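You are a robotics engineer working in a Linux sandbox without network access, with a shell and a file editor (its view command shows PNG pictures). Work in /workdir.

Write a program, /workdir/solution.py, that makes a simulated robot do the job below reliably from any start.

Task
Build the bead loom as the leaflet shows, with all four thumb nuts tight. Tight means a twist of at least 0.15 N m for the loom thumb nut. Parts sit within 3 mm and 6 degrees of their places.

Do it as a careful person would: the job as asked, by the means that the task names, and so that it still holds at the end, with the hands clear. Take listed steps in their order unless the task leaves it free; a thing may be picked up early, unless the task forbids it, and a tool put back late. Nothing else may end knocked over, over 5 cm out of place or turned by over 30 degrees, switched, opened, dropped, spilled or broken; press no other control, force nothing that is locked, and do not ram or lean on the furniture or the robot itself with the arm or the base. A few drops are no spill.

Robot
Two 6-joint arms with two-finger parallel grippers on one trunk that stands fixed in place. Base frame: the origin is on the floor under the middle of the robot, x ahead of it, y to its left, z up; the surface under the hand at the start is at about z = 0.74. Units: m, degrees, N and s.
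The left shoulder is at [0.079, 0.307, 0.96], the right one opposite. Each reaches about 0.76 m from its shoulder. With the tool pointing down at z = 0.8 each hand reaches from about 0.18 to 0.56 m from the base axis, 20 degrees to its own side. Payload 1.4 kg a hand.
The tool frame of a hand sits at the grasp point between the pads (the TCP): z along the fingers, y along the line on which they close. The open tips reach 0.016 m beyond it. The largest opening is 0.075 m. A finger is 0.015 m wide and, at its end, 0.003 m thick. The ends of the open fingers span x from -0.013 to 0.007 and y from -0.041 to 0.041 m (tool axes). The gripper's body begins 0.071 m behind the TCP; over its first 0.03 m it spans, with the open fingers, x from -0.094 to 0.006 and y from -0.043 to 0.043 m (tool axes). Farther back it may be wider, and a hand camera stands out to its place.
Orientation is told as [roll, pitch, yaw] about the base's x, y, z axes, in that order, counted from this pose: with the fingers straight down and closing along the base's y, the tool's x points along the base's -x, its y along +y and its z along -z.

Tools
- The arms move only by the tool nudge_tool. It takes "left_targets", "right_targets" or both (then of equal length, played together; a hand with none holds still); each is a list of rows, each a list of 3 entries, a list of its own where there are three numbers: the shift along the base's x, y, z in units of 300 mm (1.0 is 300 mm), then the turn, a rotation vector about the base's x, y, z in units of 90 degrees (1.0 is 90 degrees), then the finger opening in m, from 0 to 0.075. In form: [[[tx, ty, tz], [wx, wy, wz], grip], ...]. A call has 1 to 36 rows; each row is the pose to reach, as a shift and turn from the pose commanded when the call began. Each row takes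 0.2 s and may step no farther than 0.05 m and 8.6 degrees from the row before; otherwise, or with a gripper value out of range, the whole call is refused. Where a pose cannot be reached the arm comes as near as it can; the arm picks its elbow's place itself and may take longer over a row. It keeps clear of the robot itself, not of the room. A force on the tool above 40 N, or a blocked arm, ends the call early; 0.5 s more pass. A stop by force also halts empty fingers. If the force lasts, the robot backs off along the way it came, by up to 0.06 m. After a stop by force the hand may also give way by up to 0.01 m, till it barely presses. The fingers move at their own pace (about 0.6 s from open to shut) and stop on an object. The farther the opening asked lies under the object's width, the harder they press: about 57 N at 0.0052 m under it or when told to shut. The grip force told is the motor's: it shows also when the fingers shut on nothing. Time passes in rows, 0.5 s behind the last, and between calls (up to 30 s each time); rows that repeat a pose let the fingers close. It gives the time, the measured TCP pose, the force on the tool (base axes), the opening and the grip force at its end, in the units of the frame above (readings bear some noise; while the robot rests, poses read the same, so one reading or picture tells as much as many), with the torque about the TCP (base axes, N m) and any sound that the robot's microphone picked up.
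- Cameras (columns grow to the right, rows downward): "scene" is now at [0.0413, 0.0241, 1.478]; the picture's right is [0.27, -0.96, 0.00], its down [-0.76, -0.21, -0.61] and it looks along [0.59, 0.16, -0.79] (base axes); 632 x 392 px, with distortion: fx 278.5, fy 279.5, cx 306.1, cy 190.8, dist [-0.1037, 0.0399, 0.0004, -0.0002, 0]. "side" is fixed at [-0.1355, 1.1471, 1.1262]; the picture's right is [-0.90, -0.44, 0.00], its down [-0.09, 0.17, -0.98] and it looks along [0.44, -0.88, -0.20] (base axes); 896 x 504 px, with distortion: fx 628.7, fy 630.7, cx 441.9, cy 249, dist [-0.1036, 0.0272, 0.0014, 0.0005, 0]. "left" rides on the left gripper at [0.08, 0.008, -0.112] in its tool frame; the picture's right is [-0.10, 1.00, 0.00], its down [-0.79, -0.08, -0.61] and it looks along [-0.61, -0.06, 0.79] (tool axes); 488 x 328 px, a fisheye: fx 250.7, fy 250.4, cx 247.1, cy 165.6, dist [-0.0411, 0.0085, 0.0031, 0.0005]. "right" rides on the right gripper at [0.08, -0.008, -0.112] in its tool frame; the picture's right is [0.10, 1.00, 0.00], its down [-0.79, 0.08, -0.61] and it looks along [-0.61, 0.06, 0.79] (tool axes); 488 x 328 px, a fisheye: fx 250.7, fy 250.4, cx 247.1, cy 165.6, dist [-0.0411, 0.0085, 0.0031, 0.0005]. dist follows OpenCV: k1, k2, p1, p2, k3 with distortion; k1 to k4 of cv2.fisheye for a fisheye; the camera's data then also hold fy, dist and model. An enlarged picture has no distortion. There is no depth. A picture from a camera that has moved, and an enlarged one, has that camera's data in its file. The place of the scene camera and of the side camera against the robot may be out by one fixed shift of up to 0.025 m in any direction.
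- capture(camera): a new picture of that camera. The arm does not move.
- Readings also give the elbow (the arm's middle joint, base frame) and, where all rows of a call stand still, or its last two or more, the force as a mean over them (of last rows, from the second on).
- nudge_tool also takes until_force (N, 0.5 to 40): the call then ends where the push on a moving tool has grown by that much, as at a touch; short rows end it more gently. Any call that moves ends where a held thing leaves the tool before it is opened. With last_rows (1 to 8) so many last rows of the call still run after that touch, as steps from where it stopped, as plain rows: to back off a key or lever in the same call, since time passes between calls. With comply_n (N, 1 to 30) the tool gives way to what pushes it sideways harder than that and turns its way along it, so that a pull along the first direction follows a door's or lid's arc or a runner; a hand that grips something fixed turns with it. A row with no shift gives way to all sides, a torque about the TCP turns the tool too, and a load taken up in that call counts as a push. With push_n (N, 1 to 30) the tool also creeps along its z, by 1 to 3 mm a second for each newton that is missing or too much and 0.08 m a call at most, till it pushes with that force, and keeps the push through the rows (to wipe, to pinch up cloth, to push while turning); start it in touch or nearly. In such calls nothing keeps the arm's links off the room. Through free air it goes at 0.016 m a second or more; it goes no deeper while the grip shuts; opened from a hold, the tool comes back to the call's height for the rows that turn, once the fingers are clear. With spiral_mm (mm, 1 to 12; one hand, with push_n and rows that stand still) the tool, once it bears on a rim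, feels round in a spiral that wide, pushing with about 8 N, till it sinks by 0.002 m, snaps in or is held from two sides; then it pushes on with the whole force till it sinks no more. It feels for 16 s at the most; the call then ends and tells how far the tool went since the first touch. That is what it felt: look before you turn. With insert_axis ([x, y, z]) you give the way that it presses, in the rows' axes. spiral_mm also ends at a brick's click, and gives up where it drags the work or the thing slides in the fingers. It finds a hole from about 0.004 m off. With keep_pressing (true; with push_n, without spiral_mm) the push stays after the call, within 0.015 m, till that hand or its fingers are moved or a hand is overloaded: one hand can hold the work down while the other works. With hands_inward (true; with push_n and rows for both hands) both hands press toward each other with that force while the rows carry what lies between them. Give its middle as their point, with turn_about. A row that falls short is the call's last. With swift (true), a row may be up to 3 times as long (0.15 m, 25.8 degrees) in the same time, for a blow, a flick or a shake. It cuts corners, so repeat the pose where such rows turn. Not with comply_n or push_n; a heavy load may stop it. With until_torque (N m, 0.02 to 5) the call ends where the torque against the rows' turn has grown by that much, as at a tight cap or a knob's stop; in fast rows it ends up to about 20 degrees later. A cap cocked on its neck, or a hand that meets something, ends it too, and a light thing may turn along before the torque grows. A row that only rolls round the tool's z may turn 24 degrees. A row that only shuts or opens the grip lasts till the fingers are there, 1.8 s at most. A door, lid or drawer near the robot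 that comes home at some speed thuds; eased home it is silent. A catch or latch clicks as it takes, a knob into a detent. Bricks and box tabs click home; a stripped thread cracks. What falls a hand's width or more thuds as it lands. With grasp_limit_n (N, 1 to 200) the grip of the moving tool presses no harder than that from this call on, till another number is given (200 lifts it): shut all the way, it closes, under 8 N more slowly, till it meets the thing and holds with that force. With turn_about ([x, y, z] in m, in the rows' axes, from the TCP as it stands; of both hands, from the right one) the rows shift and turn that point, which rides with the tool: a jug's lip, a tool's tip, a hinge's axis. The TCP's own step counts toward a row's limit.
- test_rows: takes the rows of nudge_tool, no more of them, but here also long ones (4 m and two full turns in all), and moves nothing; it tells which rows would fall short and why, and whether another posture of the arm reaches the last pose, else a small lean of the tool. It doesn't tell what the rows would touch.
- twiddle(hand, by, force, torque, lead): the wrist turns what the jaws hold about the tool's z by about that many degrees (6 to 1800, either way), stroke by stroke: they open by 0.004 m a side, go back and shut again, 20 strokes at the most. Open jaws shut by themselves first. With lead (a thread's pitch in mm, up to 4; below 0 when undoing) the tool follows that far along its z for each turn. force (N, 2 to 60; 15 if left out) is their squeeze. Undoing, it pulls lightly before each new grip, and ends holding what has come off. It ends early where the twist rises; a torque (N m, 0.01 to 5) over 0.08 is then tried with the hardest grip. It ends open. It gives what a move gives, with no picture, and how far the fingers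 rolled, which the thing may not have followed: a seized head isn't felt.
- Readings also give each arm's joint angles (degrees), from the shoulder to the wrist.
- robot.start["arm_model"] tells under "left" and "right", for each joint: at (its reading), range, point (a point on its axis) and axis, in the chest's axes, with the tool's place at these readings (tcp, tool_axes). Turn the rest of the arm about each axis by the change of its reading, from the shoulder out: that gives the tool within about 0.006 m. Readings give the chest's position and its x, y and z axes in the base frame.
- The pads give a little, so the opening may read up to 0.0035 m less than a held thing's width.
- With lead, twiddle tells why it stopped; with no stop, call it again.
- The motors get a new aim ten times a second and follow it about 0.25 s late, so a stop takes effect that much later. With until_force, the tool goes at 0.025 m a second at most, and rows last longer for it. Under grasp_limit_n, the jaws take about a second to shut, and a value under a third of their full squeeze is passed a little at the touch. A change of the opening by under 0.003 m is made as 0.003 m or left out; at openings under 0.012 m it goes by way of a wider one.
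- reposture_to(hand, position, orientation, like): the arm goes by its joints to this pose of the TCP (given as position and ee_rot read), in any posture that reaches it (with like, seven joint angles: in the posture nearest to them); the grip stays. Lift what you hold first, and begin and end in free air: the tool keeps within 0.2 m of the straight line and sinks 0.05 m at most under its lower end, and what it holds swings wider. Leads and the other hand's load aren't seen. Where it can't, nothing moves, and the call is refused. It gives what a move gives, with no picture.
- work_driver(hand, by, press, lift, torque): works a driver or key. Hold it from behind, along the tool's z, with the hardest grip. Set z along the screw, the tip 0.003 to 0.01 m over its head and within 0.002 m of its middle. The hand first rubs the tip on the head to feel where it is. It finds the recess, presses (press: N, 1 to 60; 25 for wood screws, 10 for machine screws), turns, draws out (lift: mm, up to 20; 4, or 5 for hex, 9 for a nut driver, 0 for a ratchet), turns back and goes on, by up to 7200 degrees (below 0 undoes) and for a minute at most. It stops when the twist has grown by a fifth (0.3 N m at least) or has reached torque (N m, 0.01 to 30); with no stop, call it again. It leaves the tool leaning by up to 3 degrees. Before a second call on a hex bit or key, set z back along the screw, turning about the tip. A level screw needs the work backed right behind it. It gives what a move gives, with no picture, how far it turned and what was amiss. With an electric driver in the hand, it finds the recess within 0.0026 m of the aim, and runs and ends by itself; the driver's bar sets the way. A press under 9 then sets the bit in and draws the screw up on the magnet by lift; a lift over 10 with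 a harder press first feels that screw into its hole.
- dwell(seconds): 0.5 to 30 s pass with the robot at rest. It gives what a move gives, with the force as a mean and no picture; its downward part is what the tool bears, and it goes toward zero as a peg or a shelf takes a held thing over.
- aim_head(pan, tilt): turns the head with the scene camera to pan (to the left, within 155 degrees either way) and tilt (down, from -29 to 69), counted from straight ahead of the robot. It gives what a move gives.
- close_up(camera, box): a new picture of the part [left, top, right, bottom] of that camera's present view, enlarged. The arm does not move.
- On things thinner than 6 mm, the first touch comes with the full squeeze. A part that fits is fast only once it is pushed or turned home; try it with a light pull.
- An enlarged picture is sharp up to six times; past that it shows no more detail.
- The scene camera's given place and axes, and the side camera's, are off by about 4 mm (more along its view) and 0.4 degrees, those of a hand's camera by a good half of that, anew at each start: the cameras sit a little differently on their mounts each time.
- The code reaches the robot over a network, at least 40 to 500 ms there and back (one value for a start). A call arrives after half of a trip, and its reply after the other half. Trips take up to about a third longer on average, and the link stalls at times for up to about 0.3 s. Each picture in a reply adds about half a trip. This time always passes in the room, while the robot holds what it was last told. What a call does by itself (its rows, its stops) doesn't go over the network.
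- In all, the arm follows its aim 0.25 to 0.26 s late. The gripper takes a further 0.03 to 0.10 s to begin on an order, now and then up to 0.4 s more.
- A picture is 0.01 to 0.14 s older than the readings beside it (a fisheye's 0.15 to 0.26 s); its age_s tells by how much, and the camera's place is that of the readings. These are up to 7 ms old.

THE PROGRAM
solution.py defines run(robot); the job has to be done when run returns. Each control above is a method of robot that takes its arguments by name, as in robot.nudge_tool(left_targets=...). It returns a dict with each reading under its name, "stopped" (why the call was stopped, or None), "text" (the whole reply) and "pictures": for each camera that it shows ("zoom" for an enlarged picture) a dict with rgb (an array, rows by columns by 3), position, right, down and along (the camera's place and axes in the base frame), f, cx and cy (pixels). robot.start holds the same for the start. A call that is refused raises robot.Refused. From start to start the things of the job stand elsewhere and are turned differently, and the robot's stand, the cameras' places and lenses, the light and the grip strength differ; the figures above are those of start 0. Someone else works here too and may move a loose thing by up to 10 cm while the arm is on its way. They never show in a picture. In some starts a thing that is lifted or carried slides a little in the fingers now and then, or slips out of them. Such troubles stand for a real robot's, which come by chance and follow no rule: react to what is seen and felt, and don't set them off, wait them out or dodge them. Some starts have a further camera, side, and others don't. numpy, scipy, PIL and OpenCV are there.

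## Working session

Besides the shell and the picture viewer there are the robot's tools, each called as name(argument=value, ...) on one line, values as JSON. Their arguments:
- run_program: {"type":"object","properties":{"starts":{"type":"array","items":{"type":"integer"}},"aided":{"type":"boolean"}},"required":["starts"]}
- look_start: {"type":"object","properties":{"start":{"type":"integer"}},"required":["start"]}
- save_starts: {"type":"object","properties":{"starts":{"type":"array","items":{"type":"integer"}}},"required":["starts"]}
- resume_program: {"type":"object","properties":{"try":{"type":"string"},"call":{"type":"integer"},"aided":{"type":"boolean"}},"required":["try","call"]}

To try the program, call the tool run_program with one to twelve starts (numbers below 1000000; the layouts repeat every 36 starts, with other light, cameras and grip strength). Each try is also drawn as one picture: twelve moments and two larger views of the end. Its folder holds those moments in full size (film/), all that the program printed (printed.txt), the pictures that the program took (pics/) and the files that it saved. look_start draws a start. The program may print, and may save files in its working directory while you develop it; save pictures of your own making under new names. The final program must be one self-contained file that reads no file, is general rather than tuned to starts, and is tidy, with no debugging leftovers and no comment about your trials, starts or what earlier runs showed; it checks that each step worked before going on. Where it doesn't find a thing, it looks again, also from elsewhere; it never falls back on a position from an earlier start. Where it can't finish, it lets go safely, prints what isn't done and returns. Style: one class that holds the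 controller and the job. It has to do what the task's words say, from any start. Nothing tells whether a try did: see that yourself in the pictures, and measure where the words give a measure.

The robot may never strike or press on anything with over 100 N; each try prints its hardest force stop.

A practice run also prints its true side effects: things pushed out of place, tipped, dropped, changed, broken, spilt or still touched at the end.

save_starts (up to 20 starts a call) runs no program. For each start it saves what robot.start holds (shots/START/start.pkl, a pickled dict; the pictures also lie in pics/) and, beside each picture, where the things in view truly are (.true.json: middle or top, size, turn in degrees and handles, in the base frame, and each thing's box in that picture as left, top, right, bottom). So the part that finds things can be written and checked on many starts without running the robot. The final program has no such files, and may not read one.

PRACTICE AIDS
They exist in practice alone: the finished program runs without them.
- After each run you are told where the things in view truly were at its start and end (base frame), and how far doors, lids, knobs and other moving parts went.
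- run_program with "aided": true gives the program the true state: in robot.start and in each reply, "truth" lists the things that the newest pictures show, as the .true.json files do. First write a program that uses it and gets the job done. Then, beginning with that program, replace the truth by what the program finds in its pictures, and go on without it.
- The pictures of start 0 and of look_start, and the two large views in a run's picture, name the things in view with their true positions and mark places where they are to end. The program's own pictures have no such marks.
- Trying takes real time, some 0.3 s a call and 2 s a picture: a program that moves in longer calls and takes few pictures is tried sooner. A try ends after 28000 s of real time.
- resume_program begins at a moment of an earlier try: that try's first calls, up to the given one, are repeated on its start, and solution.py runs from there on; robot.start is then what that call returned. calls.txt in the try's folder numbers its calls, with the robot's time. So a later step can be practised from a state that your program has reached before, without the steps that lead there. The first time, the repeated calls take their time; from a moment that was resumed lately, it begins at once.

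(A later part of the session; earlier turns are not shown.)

run_program(starts=[50,61,54,77,36,38,42,44,49,52,55,59])

```text
start 50: the program ran to its end; ended at 1497 s after 860 calls; force stops 0; side effects: none; picture: runs/033_start50/film.png
truly, at the start (base frame, m): loom base middle [0.613, -0.018, 0.788], turned -90.0 degrees; side rail middle [0.563, 0.194, 0.772], turned 0.0 degrees; warp roller middle [0.671, 0.321, 0.763], turned 0.0 degrees; spring comb middle [0.477, 0.252, 0.77], turned -90.0 degrees; side rail middle [0.563, -0.23, 0.772], turned 0.0 degrees; warp roller middle [0.628, -0.288, 0.764], turned -90.0 degrees; spring comb middle [0.477, -0.288, 0.77], turned -90.0 degrees; bearing block middle [0.599, 0.257, 0.756], turned 68.0 degrees; bearing block middle [0.603, 0.407, 0.746], turned -7.0 degrees; bearing block middle [0.57, -0.364, 0.756], turned -90.0 degrees; bearing block middle [0.664, -0.377, 0.756], turned -44.0 degrees; thread spool middle [0.458, -0.173, 0.766], turned -90.0 degrees; seed bead dish middle [0.425, 0.368, 0.76], turned -157.0 degrees; loom thumb nut middle [0.386, 0.13, 0.747], turned 107.0 degrees; loom thumb nut middle [0.484, 0.331, 0.757], turned 165.0 degrees; loom thumb nut middle [0.453, -0.358, 0.757], turned 0.0 degrees
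truly, at the end (base frame, m): loom base middle [0.441, 0.013, 0.787], turned -90.0 degrees; side rail middle [0.513, 0.013, 0.789], turned -90.0 degrees; warp roller middle [0.471, 0.125, 0.788], turned -89.0 degrees; spring comb middle [0.47, 0.065, 0.797], turned -90.0 degrees; side rail middle [0.429, 0.013, 0.787], turned 90.0 degrees; warp roller middle [0.471, -0.099, 0.788], turned -90.0 degrees; spring comb middle [0.47, -0.039, 0.797], turned -90.0 degrees; bearing block middle [0.512, 0.125, 0.808], turned -90.0 degrees; bearing block middle [0.428, 0.124, 0.806], turned -89.0 degrees; bearing block middle [0.512, -0.099, 0.808], turned 90.0 degrees; bearing block middle [0.429, -0.099, 0.806], turned 90.0 degrees; thread spool middle [0.382, 0.053, 0.779], turned 44.0 degrees; seed bead dish middle [0.381, -0.023, 0.773], turned 82.0 degrees; loom thumb nut middle [0.512, 0.107, 0.821], turned 141.0 degrees; loom thumb nut middle [0.428, 0.107, 0.819], turned 90.0 degrees; loom thumb nut middle [0.512, -0.081, 0.821], turned 166.0 degrees
Setback: the nut does not lie as it was seen
Setback: the block left the fingers
The loom is built and its four nuts are tight.

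start 61: the program ran to its end; ended at 1717 s after 892 calls; force stops 0; side effects: none; picture: runs/033_start61/film.png
truly, at the start (base frame, m): loom base middle [0.671, -0.049, 0.787], turned 91.0 degrees; side rail middle [0.563, 0.194, 0.772], turned 0.0 degrees; warp roller middle [0.653, 0.287, 0.764], turned 1.0 degrees; spring comb middle [0.385, 0.312, 0.76], turned 3.0 degrees; side rail middle [0.563, -0.23, 0.772], turned 0.0 degrees; warp roller middle [0.729, -0.33, 0.761], turned -76.0 degrees; spring comb middle [0.477, -0.288, 0.77], turned -90.0 degrees; bearing block middle [0.666, 0.411, 0.746], turned 164.0 degrees; bearing block middle [0.703, 0.339, 0.756], turned 97.0 degrees; bearing block middle [0.578, -0.283, 0.756], turned 179.0 degrees; bearing block middle [0.626, -0.364, 0.756], turned -90.0 degrees; thread spool middle [0.539, -0.15, 0.766], turned 161.0 degrees; seed bead dish middle [0.436, 0.088, 0.76], turned -128.0 degrees; loom thumb nut middle [0.428, 0.408, 0.747], turned 139.0 degrees; loom thumb nut middle [0.393, 0.188, 0.747], turned -86.0 degrees; loom thumb nut middle [0.453, -0.358, 0.757], turned 0.0 degrees
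truly, at the end (base frame, m): loom base middle [0.472, 0.01, 0.787], turned 90.0 degrees; side rail middle [0.483, 0.01, 0.788], turned -90.0 degrees; warp roller middle [0.44, 0.122, 0.787], turned 89.0 degrees; spring comb middle [0.44, 0.062, 0.797], turned -90.0 degrees; side rail middle [0.4, 0.01, 0.786], turned 90.0 degrees; warp roller middle [0.443, -0.102, 0.787], turned -90.0 degrees; spring comb middle [0.441, -0.042, 0.797], turned -90.0 degrees; bearing block middle [0.483, 0.122, 0.807], turned 90.0 degrees; bearing block middle [0.399, 0.122, 0.806], turned 91.0 degrees; bearing block middle [0.484, -0.101, 0.807], turned -90.0 degrees; bearing block middle [0.4, -0.102, 0.806], turned -90.0 degrees; thread spool middle [0.532, -0.03, 0.782], turned 89.0 degrees; seed bead dish middle [0.531, 0.046, 0.776], turned 21.0 degrees; loom thumb nut middle [0.483, 0.104, 0.82], turned 118.0 degrees; loom thumb nut middle [0.399, 0.104, 0.819], turned 129.0 degrees; loom thumb nut middle [0.399, -0.084, 0.819], turned 51.0 degrees
The loom is built and its four nuts are tight.

start 54: the program ran to its end; ended at 1470 s after 869 calls; force stops 0; side effects: none; picture: runs/033_start54/film.png
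truly, at the start (base frame, m): loom base middle [0.644, 0.008, 0.788], turned 87.0 degrees; side rail middle [0.563, 0.244, 0.772], turned 0.0 degrees; warp roller middle [0.628, 0.302, 0.764], turned -90.0 degrees; spring comb middle [0.403, 0.388, 0.76], turned -2.0 degrees; side rail middle [0.563, -0.18, 0.772], turned 0.0 degrees; warp roller middle [0.628, -0.238, 0.764], turned -90.0 degrees; spring comb middle [0.477, -0.238, 0.77], turned -90.0 degrees; bearing block middle [0.705, 0.39, 0.756], turned 93.0 degrees; bearing block middle [0.587, 0.454, 0.746], turned -141.0 degrees; bearing block middle [0.57, -0.326, 0.756], turned 165.0 degrees; bearing block middle [0.69, -0.285, 0.756], turned -164.0 degrees; thread spool middle [0.458, -0.123, 0.766], turned -90.0 degrees; seed bead dish middle [0.439, 0.162, 0.76], turned 96.0 degrees; loom thumb nut middle [0.523, 0.409, 0.757], turned -111.0 degrees; loom thumb nut middle [0.429, 0.28, 0.757], turned 35.0 degrees; loom thumb nut middle [0.453, -0.308, 0.757], turned 0.0 degrees
truly, at the end (base frame, m): loom base middle [0.477, -0.011, 0.787], turned 89.0 degrees; side rail middle [0.405, -0.01, 0.786], turned -91.0 degrees; warp roller middle [0.448, 0.102, 0.787], turned -91.0 degrees; spring comb middle [0.447, 0.041, 0.797], turned -91.0 degrees; side rail middle [0.489, -0.011, 0.788], turned 89.0 degrees; warp roller middle [0.446, -0.122, 0.787], turned -91.0 degrees; spring comb middle [0.446, -0.062, 0.797], turned -91.0 degrees; bearing block middle [0.407, 0.102, 0.806], turned 89.0 degrees; bearing block middle [0.49, 0.101, 0.807], turned 89.0 degrees; bearing block middle [0.487, -0.123, 0.807], turned -91.0 degrees; bearing block middle [0.403, -0.122, 0.806], turned -91.0 degrees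; thread spool middle [0.536, -0.052, 0.782], turned -45.0 degrees; seed bead dish middle [0.537, 0.024, 0.776], turned 123.0 degrees; loom thumb nut middle [0.49, 0.083, 0.82], turned -154.0 degrees; loom thumb nut middle [0.406, 0.084, 0.819], turned -25.0 degrees; loom thumb nut middle [0.403, -0.104, 0.819], turned 14.0 degrees
Setback: the fingers did not close on the roller as expected
The loom is built and its four nuts are tight.

start 77: the program ran to its end; ended at 1796 s after 944 calls; force stops 0; side effects: none; picture: runs/033_start77/film.png
truly, at the start (base frame, m): loom base middle [0.661, 0.074, 0.787], turned 92.0 degrees; side rail middle [0.563, 0.294, 0.772], turned 0.0 degrees; warp roller middle [0.717, 0.424, 0.763], turned -90.0 degrees; spring comb middle [0.477, 0.352, 0.77], turned -90.0 degrees; side rail middle [0.563, -0.13, 0.772], turned 0.0 degrees; warp roller middle [0.689, -0.176, 0.763], turned -83.0 degrees; spring comb middle [0.477, -0.188, 0.77], turned -90.0 degrees; bearing block middle [0.652, 0.506, 0.746], turned -173.0 degrees; bearing block middle [0.572, 0.514, 0.746], turned -31.0 degrees; bearing block middle [0.566, -0.255, 0.756], turned -145.0 degrees; bearing block middle [0.701, -0.248, 0.756], turned 72.0 degrees; thread spool middle [0.461, -0.026, 0.766], turned 122.0 degrees; seed bead dish middle [0.461, 0.202, 0.76], turned -90.0 degrees; loom thumb nut middle [0.481, 0.504, 0.747], turned 58.0 degrees; loom thumb nut middle [0.381, 0.306, 0.747], turned -94.0 degrees; loom thumb nut middle [0.453, -0.258, 0.757], turned 0.0 degrees
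truly, at the end (base frame, m): loom base middle [0.471, 0.01, 0.787], turned 90.0 degrees; side rail middle [0.483, 0.01, 0.788], turned -90.0 degrees; warp roller middle [0.44, 0.123, 0.787], turned -90.0 degrees; spring comb middle [0.44, 0.062, 0.797], turned -90.0 degrees; side rail middle [0.399, 0.011, 0.786], turned 90.0 degrees; warp roller middle [0.442, -0.101, 0.787], turned -90.0 degrees; spring comb middle [0.44, -0.041, 0.797], turned -90.0 degrees; bearing block middle [0.398, -0.101, 0.806], turned 90.0 degrees; bearing block middle [0.483, 0.123, 0.807], turned -91.0 degrees; bearing block middle [0.482, -0.102, 0.807], turned -89.0 degrees; bearing block middle [0.399, 0.122, 0.806], turned 90.0 degrees; thread spool middle [0.531, -0.03, 0.782], turned 151.0 degrees; seed bead dish middle [0.531, 0.046, 0.776], turned 152.0 degrees; loom thumb nut middle [0.399, 0.105, 0.819], turned -123.0 degrees; loom thumb nut middle [0.483, 0.104, 0.82], turned -83.0 degrees; loom thumb nut middle [0.482, -0.084, 0.82], turned 91.0 degrees
The loom is built and its four nuts are tight.

start 36: the program ran to its end; ended at 1564 s after 846 calls; force stops 0; side effects: none; picture: runs/033_start36/film.png
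truly, at the start (base frame, m): loom base middle [0.513, -0.018, 0.788], turned -90.0 degrees; side rail middle [0.463, 0.194, 0.772], turned 0.0 degrees; warp roller middle [0.528, 0.252, 0.764], turned -90.0 degrees; spring comb middle [0.301, 0.24, 0.76], turned -178.0 degrees; side rail middle [0.476, -0.229, 0.772], turned -175.0 degrees; warp roller middle [0.627, -0.315, 0.761], turned -50.0 degrees; spring comb middle [0.377, -0.288, 0.77], turned -90.0 degrees; bearing block middle [0.541, 0.413, 0.746], turned 92.0 degrees; bearing block middle [0.587, 0.343, 0.756], turned -162.0 degrees; bearing block middle [0.47, -0.364, 0.756], turned -90.0 degrees; bearing block middle [0.526, -0.364, 0.756], turned -90.0 degrees; thread spool middle [0.365, -0.146, 0.766], turned -11.0 degrees; seed bead dish middle [0.288, 0.098, 0.75], turned -58.0 degrees; loom thumb nut middle [0.345, 0.352, 0.757], turned -59.0 degrees; loom thumb nut middle [0.358, 0.262, 0.757], turned 79.0 degrees; loom thumb nut middle [0.353, -0.358, 0.757], turned 0.0 degrees
truly, at the end (base frame, m): loom base middle [0.44, -0.01, 0.788], turned -90.0 degrees; side rail middle [0.428, -0.01, 0.788], turned -90.0 degrees; warp roller middle [0.472, 0.102, 0.789], turned -90.0 degrees; spring comb middle [0.47, 0.041, 0.798], turned -90.0 degrees; side rail middle [0.512, -0.01, 0.788], turned -90.0 degrees; warp roller middle [0.467, -0.123, 0.789], turned -90.0 degrees; spring comb middle [0.47, -0.062, 0.798], turned -90.0 degrees; bearing block middle [0.512, 0.102, 0.808], turned -90.0 degrees; bearing block middle [0.428, 0.101, 0.808], turned 90.0 degrees; bearing block middle [0.427, -0.122, 0.808], turned -91.0 degrees; bearing block middle [0.511, -0.122, 0.808], turned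 89.0 degrees; thread spool middle [0.38, 0.03, 0.782], turned 153.0 degrees; seed bead dish middle [0.38, -0.046, 0.776], turned 135.0 degrees; loom thumb nut middle [0.512, 0.084, 0.821], turned -122.0 degrees; loom thumb nut middle [0.428, 0.084, 0.821], turned 43.0 degrees; loom thumb nut middle [0.427, -0.104, 0.821], turned -8.0 degrees
Setback: the spool does not lie as it was seen
The loom is built and its four nuts are tight.

start 38: the program ran to its end; ended at 2034 s after 1072 calls; force stops 0; side effects: none; picture: runs/033_start38/film.png
truly, at the start (base frame, m): loom base middle [0.513, -0.018, 0.788], turned -90.0 degrees; side rail middle [0.468, 0.183, 0.772], turned 0.0 degrees; warp roller middle [0.623, 0.306, 0.762], turned -85.0 degrees; spring comb middle [0.286, 0.329, 0.746], turned 11.0 degrees; side rail middle [0.518, -0.234, 0.772], turned -173.0 degrees; warp roller middle [0.62, -0.359, 0.762], turned -72.0 degrees; spring comb middle [0.377, -0.288, 0.77], turned -90.0 degrees; bearing block middle [0.491, 0.293, 0.756], turned 5.0 degrees; bearing block middle [0.644, 0.389, 0.746], turned -15.0 degrees; bearing block middle [0.466, -0.353, 0.756], turned 85.0 degrees; bearing block middle [0.526, -0.364, 0.756], turned -90.0 degrees; thread spool middle [0.358, -0.173, 0.766], turned -90.0 degrees; seed bead dish middle [0.396, 0.339, 0.76], turned -33.0 degrees; loom thumb nut middle [0.291, 0.151, 0.747], turned 25.0 degrees; loom thumb nut middle [0.369, 0.398, 0.747], turned 27.0 degrees; loom thumb nut middle [0.353, -0.358, 0.757], turned 0.0 degrees
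truly, at the end (base frame, m): loom base middle [0.447, 0.007, 0.788], turned -88.0 degrees; side rail middle [0.436, 0.006, 0.788], turned -88.0 degrees; warp roller middle [0.476, 0.119, 0.789], turned -88.0 degrees; spring comb middle [0.475, 0.059, 0.798], turned 92.0 degrees; side rail middle [0.52, 0.009, 0.788], turned -88.0 degrees; warp roller middle [0.483, -0.104, 0.789], turned -88.0 degrees; spring comb middle [0.48, -0.044, 0.798], turned -88.0 degrees; bearing block middle [0.516, 0.121, 0.808], turned -88.0 degrees; bearing block middle [0.432, 0.118, 0.808], turned -88.0 degrees; bearing block middle [0.523, -0.103, 0.808], turned 92.0 degrees; bearing block middle [0.439, -0.105, 0.808], turned -88.0 degrees; thread spool middle [0.386, 0.045, 0.782], turned 124.0 degrees; seed bead dish middle [0.388, -0.032, 0.776], turned 58.0 degrees; loom thumb nut middle [0.433, 0.1, 0.821], turned -118.0 degrees; loom thumb nut middle [0.516, 0.103, 0.821], turned -18.0 degrees; loom thumb nut middle [0.438, -0.088, 0.821], turned 130.0 degrees
Setback: the rail does not go into its place
Setback: the hand camera does not show what is expected
Setback: the block does not lie as it was seen
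Setback: the nut does not lie as it was seen
The loom is built and its four nuts are tight.

start 42: the program ran to its end; ended at 1811 s after 966 calls; force stops 0; side effects: none; picture: runs/033_start42/film.png
truly, at the start (base frame, m): loom base middle [0.613, 0.032, 0.788], turned -90.0 degrees; side rail middle [0.563, 0.244, 0.772], turned 0.0 degrees; warp roller middle [0.565, 0.463, 0.754], turned -107.0 degrees; spring comb middle [0.44, 0.451, 0.761], turned -133.0 degrees; side rail middle [0.563, -0.18, 0.772], turned 0.0 degrees; warp roller middle [0.628, -0.238, 0.764], turned -90.0 degrees; spring comb middle [0.477, -0.238, 0.77], turned -90.0 degrees; bearing block middle [0.532, 0.209, 0.756], turned 1.0 degrees; bearing block middle [0.698, 0.367, 0.756], turned 77.0 degrees; bearing block middle [0.57, -0.314, 0.756], turned -90.0 degrees; bearing block middle [0.699, -0.314, 0.756], turned 127.0 degrees; thread spool middle [0.475, -0.117, 0.766], turned 48.0 degrees; seed bead dish middle [0.383, 0.169, 0.75], turned -56.0 degrees; loom thumb nut middle [0.452, 0.144, 0.757], turned 54.0 degrees; loom thumb nut middle [0.457, 0.327, 0.757], turned 165.0 degrees; loom thumb nut middle [0.453, -0.308, 0.757], turned 0.0 degrees
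truly, at the end (base frame, m): loom base middle [0.442, -0.012, 0.787], turned -91.0 degrees; side rail middle [0.43, -0.012, 0.787], turned -90.0 degrees; warp roller middle [0.472, 0.099, 0.788], turned -90.0 degrees; spring comb middle [0.471, 0.039, 0.797], turned -90.0 degrees; side rail middle [0.513, -0.013, 0.789], turned 89.0 degrees; warp roller middle [0.472, -0.125, 0.788], turned -90.0 degrees; spring comb middle [0.471, -0.065, 0.797], turned -90.0 degrees; bearing block middle [0.514, 0.099, 0.808], turned -90.0 degrees; bearing block middle [0.43, 0.099, 0.806], turned 90.0 degrees; bearing block middle [0.511, -0.125, 0.808], turned -91.0 degrees; bearing block middle [0.428, -0.125, 0.806], turned 90.0 degrees; thread spool middle [0.382, 0.029, 0.779], turned 14.0 degrees; seed bead dish middle [0.382, -0.048, 0.773], turned 168.0 degrees; loom thumb nut middle [0.514, 0.081, 0.821], turned -47.0 degrees; loom thumb nut middle [0.43, 0.082, 0.819], turned 91.0 degrees; loom thumb nut middle [0.512, -0.107, 0.821], turned 170.0 degrees
Setback: the spool does not lie as it was seen
Setback: the rail left the fingers
Setback: the fingers met something on their way to a nut
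The loom is built and its four nuts are tight.

start 44: the program ran to its end; ended at 1180 s after 613 calls; force stops 0; side effects: none; picture: runs/033_start44/film.png
truly, at the start (base frame, m): loom base middle [0.613, -0.018, 0.788], turned -90.0 degrees; side rail middle [0.563, 0.194, 0.772], turned 0.0 degrees; warp roller middle [0.628, 0.252, 0.764], turned -90.0 degrees; spring comb middle [0.511, 0.317, 0.77], turned -58.0 degrees; side rail middle [0.533, -0.237, 0.772], turned -174.0 degrees; warp roller middle [0.628, -0.288, 0.764], turned -90.0 degrees; spring comb middle [0.477, -0.288, 0.77], turned -90.0 degrees; bearing block middle [0.733, 0.223, 0.746], turned 83.0 degrees; bearing block middle [0.65, 0.385, 0.749], turned -177.0 degrees; bearing block middle [0.57, -0.364, 0.756], turned -90.0 degrees; bearing block middle [0.718, -0.364, 0.755], turned 164.0 degrees; thread spool middle [0.478, -0.146, 0.766], turned 96.0 degrees; seed bead dish middle [0.461, 0.102, 0.76], turned -90.0 degrees; loom thumb nut middle [0.402, 0.117, 0.747], turned -36.0 degrees; loom thumb nut middle [0.384, 0.34, 0.747], turned 100.0 degrees; loom thumb nut middle [0.453, -0.358, 0.757], turned 0.0 degrees
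truly, at the end (base frame, m): loom base middle [0.439, -0.018, 0.787], turned -90.0 degrees; side rail middle [0.427, -0.018, 0.787], turned -90.0 degrees; warp roller middle [0.471, 0.094, 0.788], turned -90.0 degrees; spring comb middle [0.468, 0.034, 0.797], turned -90.0 degrees; side rail middle [0.511, -0.018, 0.789], turned -90.0 degrees; warp roller middle [0.47, -0.131, 0.788], turned -90.0 degrees; spring comb middle [0.467, -0.071, 0.797], turned -90.0 degrees; bearing block middle [0.727, 0.223, 0.746], turned 82.0 degrees; bearing block middle [0.511, 0.093, 0.808], turned -90.0 degrees; bearing block middle [0.51, -0.13, 0.808], turned -90.0 degrees; bearing block middle [0.797, -0.402, 0.746], turned 165.0 degrees; thread spool middle [0.453, -0.458, 0.756], turned -10.0 degrees; seed bead dish middle [0.451, 0.422, 0.75], turned 0.0 degrees; loom thumb nut middle [0.447, 0.244, 0.757], turned -81.0 degrees; loom thumb nut middle [0.384, 0.34, 0.747], turned 100.0 degrees; loom thumb nut middle [0.453, -0.358, 0.757], turned 0.0 degrees
Setback: the block does not go into its place
Setback: the block does not lie as it was seen
Setback: there is no way to take the block
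Setback: the hand camera does not show what is expected
Setback: the block does not lie as it was seen
Setback: the block does not lie as it was seen
Setback: the block does not lie as it was seen
Setback: the block does not lie as it was seen
Setback: the hand camera does not show what is expected
Setback: the fingers met something on their way to the block
Setback: the block does not lie as it was seen
Setback: the block does not lie as it was seen
Setback: the block does not lie as it was seen
Setback: the hand camera does not show what is expected
Setback: the hand camera does not show what is expected
Setback: the block does not lie as it was seen
Not done: blocks, nuts, dish, spool.

start 49: the program ran to its end; ended at 1550 s after 840 calls; force stops 0; side effects: none; picture: runs/033_start49/film.png
truly, at the start (base frame, m): loom base middle [0.513, 0.032, 0.788], turned -90.0 degrees; side rail middle [0.463, 0.244, 0.772], turned 0.0 degrees; warp roller middle [0.632, 0.309, 0.761], turned -26.0 degrees; spring comb middle [0.319, 0.403, 0.77], turned 21.0 degrees; side rail middle [0.463, -0.18, 0.772], turned 0.0 degrees; warp roller middle [0.528, -0.238, 0.764], turned -90.0 degrees; spring comb middle [0.377, -0.238, 0.77], turned -90.0 degrees; bearing block middle [0.579, 0.44, 0.752], turned 64.0 degrees; bearing block middle [0.502, 0.288, 0.756], turned -146.0 degrees; bearing block middle [0.47, -0.314, 0.756], turned -90.0 degrees; bearing block middle [0.615, -0.29, 0.755], turned -3.0 degrees; thread spool middle [0.358, -0.123, 0.766], turned -90.0 degrees; seed bead dish middle [0.303, 0.183, 0.757], turned -174.0 degrees; loom thumb nut middle [0.387, 0.444, 0.747], turned -39.0 degrees; loom thumb nut middle [0.394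, 0.137, 0.757], turned -91.0 degrees; loom thumb nut middle [0.353, -0.308, 0.757], turned 0.0 degrees
truly, at the end (base frame, m): loom base middle [0.429, -0.011, 0.788], turned -90.0 degrees; side rail middle [0.501, -0.011, 0.788], turned -90.0 degrees; warp roller middle [0.46, 0.101, 0.789], turned -90.0 degrees; spring comb middle [0.459, 0.041, 0.798], turned 90.0 degrees; side rail middle [0.417, -0.011, 0.788], turned 90.0 degrees; warp roller middle [0.46, -0.123, 0.789], turned -90.0 degrees; spring comb middle [0.46, -0.063, 0.798], turned -90.0 degrees; bearing block middle [0.418, 0.101, 0.808], turned -90.0 degrees; bearing block middle [0.501, 0.101, 0.808], turned 91.0 degrees; bearing block middle [0.502, -0.123, 0.808], turned -90.0 degrees; bearing block middle [0.418, -0.122, 0.808], turned 90.0 degrees; thread spool middle [0.369, 0.029, 0.782], turned -60.0 degrees; seed bead dish middle [0.37, -0.047, 0.776], turned 34.0 degrees; loom thumb nut middle [0.417, 0.083, 0.821], turned -126.0 degrees; loom thumb nut middle [0.501, 0.083, 0.821], turned -46.0 degrees; loom thumb nut middle [0.417, -0.105, 0.821], turned 76.0 degrees
The loom is built and its four nuts are tight.

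start 52: the program ran to its end; ended at 1572 s after 852 calls; force stops 0; side effects: none; picture: runs/033_start52/film.png
truly, at the start (base frame, m): loom base middle [0.513, -0.018, 0.788], turned -90.0 degrees; side rail middle [0.463, 0.194, 0.772], turned 0.0 degrees; warp roller middle [0.528, 0.252, 0.764], turned -90.0 degrees; spring comb middle [0.36, 0.402, 0.76], turned -75.0 degrees; side rail middle [0.463, -0.23, 0.772], turned 0.0 degrees; warp roller middle [0.612, -0.302, 0.763], turned 88.0 degrees; spring comb middle [0.377, -0.288, 0.77], turned -90.0 degrees; bearing block middle [0.628, 0.33, 0.752], turned -151.0 degrees; bearing block middle [0.535, 0.307, 0.756], turned 81.0 degrees; bearing block middle [0.501, -0.291, 0.756], turned 51.0 degrees; bearing block middle [0.632, -0.374, 0.749], turned 99.0 degrees; thread spool middle [0.363, -0.141, 0.766], turned -53.0 degrees; seed bead dish middle [0.306, 0.13, 0.758], turned 164.0 degrees; loom thumb nut middle [0.365, 0.156, 0.757], turned -8.0 degrees; loom thumb nut middle [0.288, 0.196, 0.747], turned 0.0 degrees; loom thumb nut middle [0.353, -0.358, 0.757], turned 0.0 degrees
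truly, at the end (base frame, m): loom base middle [0.431, -0.021, 0.788], turned -90.0 degrees; side rail middle [0.419, -0.02, 0.788], turned -90.0 degrees; warp roller middle [0.462, 0.091, 0.789], turned -90.0 degrees; spring comb middle [0.462, 0.031, 0.798], turned -90.0 degrees; side rail middle [0.504, -0.021, 0.788], turned 90.0 degrees; warp roller middle [0.461, -0.132, 0.789], turned 90.0 degrees; spring comb middle [0.462, -0.073, 0.798], turned -90.0 degrees; bearing block middle [0.419, 0.091, 0.808], turned 90.0 degrees; bearing block middle [0.504, 0.091, 0.808], turned -90.0 degrees; bearing block middle [0.504, -0.133, 0.808], turned 91.0 degrees; bearing block middle [0.42, -0.132, 0.808], turned 90.0 degrees; thread spool middle [0.372, 0.019, 0.782], turned -149.0 degrees; seed bead dish middle [0.372, -0.056, 0.776], turned -72.0 degrees; loom thumb nut middle [0.503, 0.073, 0.821], turned -16.0 degrees; loom thumb nut middle [0.419, 0.073, 0.821], turned -128.0 degrees; loom thumb nut middle [0.419, -0.115, 0.821], turned 145.0 degrees
Setback: the spool does not lie as it was seen
The loom is built and its four nuts are tight.

start 55: the program ran to its end; ended at 2547 s after 1201 calls; force stops 0; side effects: none; picture: runs/033_start55/film.png
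truly, at the start (base frame, m): loom base middle [0.513, 0.032, 0.788], turned -90.0 degrees; side rail middle [0.463, 0.244, 0.772], turned 0.0 degrees; warp roller middle [0.528, 0.302, 0.764], turned -90.0 degrees; spring comb middle [0.285, 0.344, 0.76], turned 176.0 degrees; side rail middle [0.504, -0.177, 0.772], turned -1.0 degrees; warp roller middle [0.573, -0.312, 0.763], turned -176.0 degrees; spring comb middle [0.377, -0.238, 0.77], turned -90.0 degrees; bearing block middle [0.477, 0.356, 0.756], turned 129.0 degrees; bearing block middle [0.619, 0.397, 0.754], turned 115.0 degrees; bearing block middle [0.47, -0.314, 0.756], turned -90.0 degrees; bearing block middle [0.63, -0.303, 0.749], turned -95.0 degrees; thread spool middle [0.358, -0.123, 0.766], turned -90.0 degrees; seed bead dish middle [0.318, 0.458, 0.75], turned -21.0 degrees; loom thumb nut middle [0.304, 0.181, 0.749], turned 32.0 degrees; loom thumb nut middle [0.39, 0.414, 0.757], turned -135.0 degrees; loom thumb nut middle [0.353, -0.308, 0.757], turned 0.0 degrees
truly, at the end (base frame, m): loom base middle [0.422, 0.013, 0.788], turned -91.0 degrees; side rail middle [0.494, 0.012, 0.788], turned -91.0 degrees; warp roller middle [0.453, 0.124, 0.789], turned -90.0 degrees; spring comb middle [0.452, 0.064, 0.798], turned 89.0 degrees; side rail middle [0.409, 0.013, 0.788], turned 89.0 degrees; warp roller middle [0.451, -0.099, 0.789], turned -91.0 degrees; spring comb middle [0.45, -0.039, 0.798], turned -91.0 degrees; bearing block middle [0.495, 0.124, 0.808], turned 89.0 degrees; bearing block middle [0.408, -0.099, 0.808], turned 89.0 degrees; bearing block middle [0.492, -0.1, 0.808], turned -91.0 degrees; bearing block middle [0.411, 0.125, 0.808], turned -91.0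 degrees; thread spool middle [0.426, -0.405, 0.756], turned -151.0 degrees; seed bead dish middle [0.318, 0.458, 0.75], turned -21.0 degrees; loom thumb nut middle [0.138, 0.083, 0.055], turned 179.0 degrees; loom thumb nut middle [0.495, 0.106, 0.821], turned -146.0 degrees; loom thumb nut middle [0.408, -0.081, 0.821], turned -7.0 degrees
Setback: the fingers did not close on the block as expected
Setback: the nut left the fingers
Setback: no loose nut shows
Setback: no loose nut shows
Setback: the nut does not lie as it was seen
Setback: no loose nut shows
Setback: no loose nut shows
Setback: there is no way to take the nut
Setback: no loose nut shows
Setback: the nut does not lie as it was seen
Setback: no loose nut shows
Setback: the nut does not lie as it was seen
Setback: the nut does not lie as it was seen
Setback: the nut does not lie as it was seen
Setback: no loose nut shows
Setback: the nut does not lie as it was seen
Not done: nuts, dish, spool.

start 59: the program ran to its end; ended at 1907 s after 1007 calls; force stops 0; side effects: none; picture: runs/033_start59/film.png
truly, at the start (base frame, m): loom base middle [0.613, 0.032, 0.788], turned -90.0 degrees; side rail middle [0.563, 0.244, 0.772], turned 0.0 degrees; warp roller middle [0.628, 0.302, 0.764], turned -90.0 degrees; spring comb middle [0.383, 0.359, 0.746], turned -173.0 degrees; side rail middle [0.563, -0.18, 0.772], turned 0.0 degrees; warp roller middle [0.707, -0.263, 0.763], turned 92.0 degrees; spring comb middle [0.477, -0.238, 0.77], turned -90.0 degrees; bearing block middle [0.576, 0.352, 0.756], turned -25.0 degrees; bearing block middle [0.695, 0.354, 0.756], turned -153.0 degrees; bearing block middle [0.57, -0.314, 0.756], turned -90.0 degrees; bearing block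 middle [0.645, -0.311, 0.756], turned 10.0 degrees; thread spool middle [0.458, -0.123, 0.766], turned -90.0 degrees; seed bead dish middle [0.506, 0.445, 0.75], turned 76.0 degrees; loom thumb nut middle [0.478, 0.391, 0.757], turned 27.0 degrees; loom thumb nut middle [0.394, 0.193, 0.747], turned -145.0 degrees; loom thumb nut middle [0.453, -0.308, 0.757], turned 0.0 degrees
truly, at the end (base frame, m): loom base middle [0.438, 0.011, 0.787], turned -89.0 degrees; side rail middle [0.426, 0.011, 0.787], turned -90.0 degrees; warp roller middle [0.467, 0.123, 0.788], turned -90.0 degrees; spring comb middle [0.467, 0.063, 0.797], turned 90.0 degrees; side rail middle [0.509, 0.012, 0.789], turned 91.0 degrees; warp roller middle [0.469, -0.1, 0.788], turned 90.0 degrees; spring comb middle [0.468, -0.041, 0.797], turned -89.0 degrees; bearing block middle [0.508, 0.124, 0.808], turned -90.0 degrees; bearing block middle [0.425, 0.123, 0.806], turned 90.0 degrees; bearing block middle [0.51, -0.1, 0.808], turned -90.0 degrees; bearing block middle [0.426, -0.101, 0.806], turned 90.0 degrees; thread spool middle [0.378, 0.051, 0.779], turned 59.0 degrees; seed bead dish middle [0.379, -0.025, 0.773], turned -164.0 degrees; loom thumb nut middle [0.508, 0.106, 0.821], turned -27.0 degrees; loom thumb nut middle [0.424, 0.105, 0.819], turned 75.0 degrees; loom thumb nut middle [0.426, -0.083, 0.819], turned 5.0 degrees
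Setback: the roller does not go into its place
Setback: the nut does not lie as it was seen
The loom is built and its four nuts are tight.
```

```bash
cd /workdir && python3 tmp/lg.py 033 44 55 | cut -c1-260 | head -150
```

```text
== 44 t=1179: spo~R <53 world s0.55 -1 -4 -2 -1 2 0> dis~L <75 held s0.55 -3 -0 -1 0 -1 0> nut~L rai0R rai1L rol0L rol1R com1R com0L blo1Rx blo0L(c6) <318 held s0.55 -2 0 0 -0 0 0>xxxx <338 held s0.53 -2 -0 1 -0 0 0>xxxx <355 held s0.48 -2 -0 1 -0 0 0>xxxx <37
== 55 t=2546: spo~R rai0L rai1R <115 world s0.54 -0 1 4 1 -0 0> rol0L rol1R <165 held s0.46 2 -0 4 -0 -1 -0> com1R com0L blo1R <248 held s0.59 -3 -0 -0 -0 -1 -0> <250 held s0.59 -3 -0 -0 0 -1 0> <253 held s0.57 -3 -0 -0 -0 -1 0> blo0L !!267 the fingers did not
```

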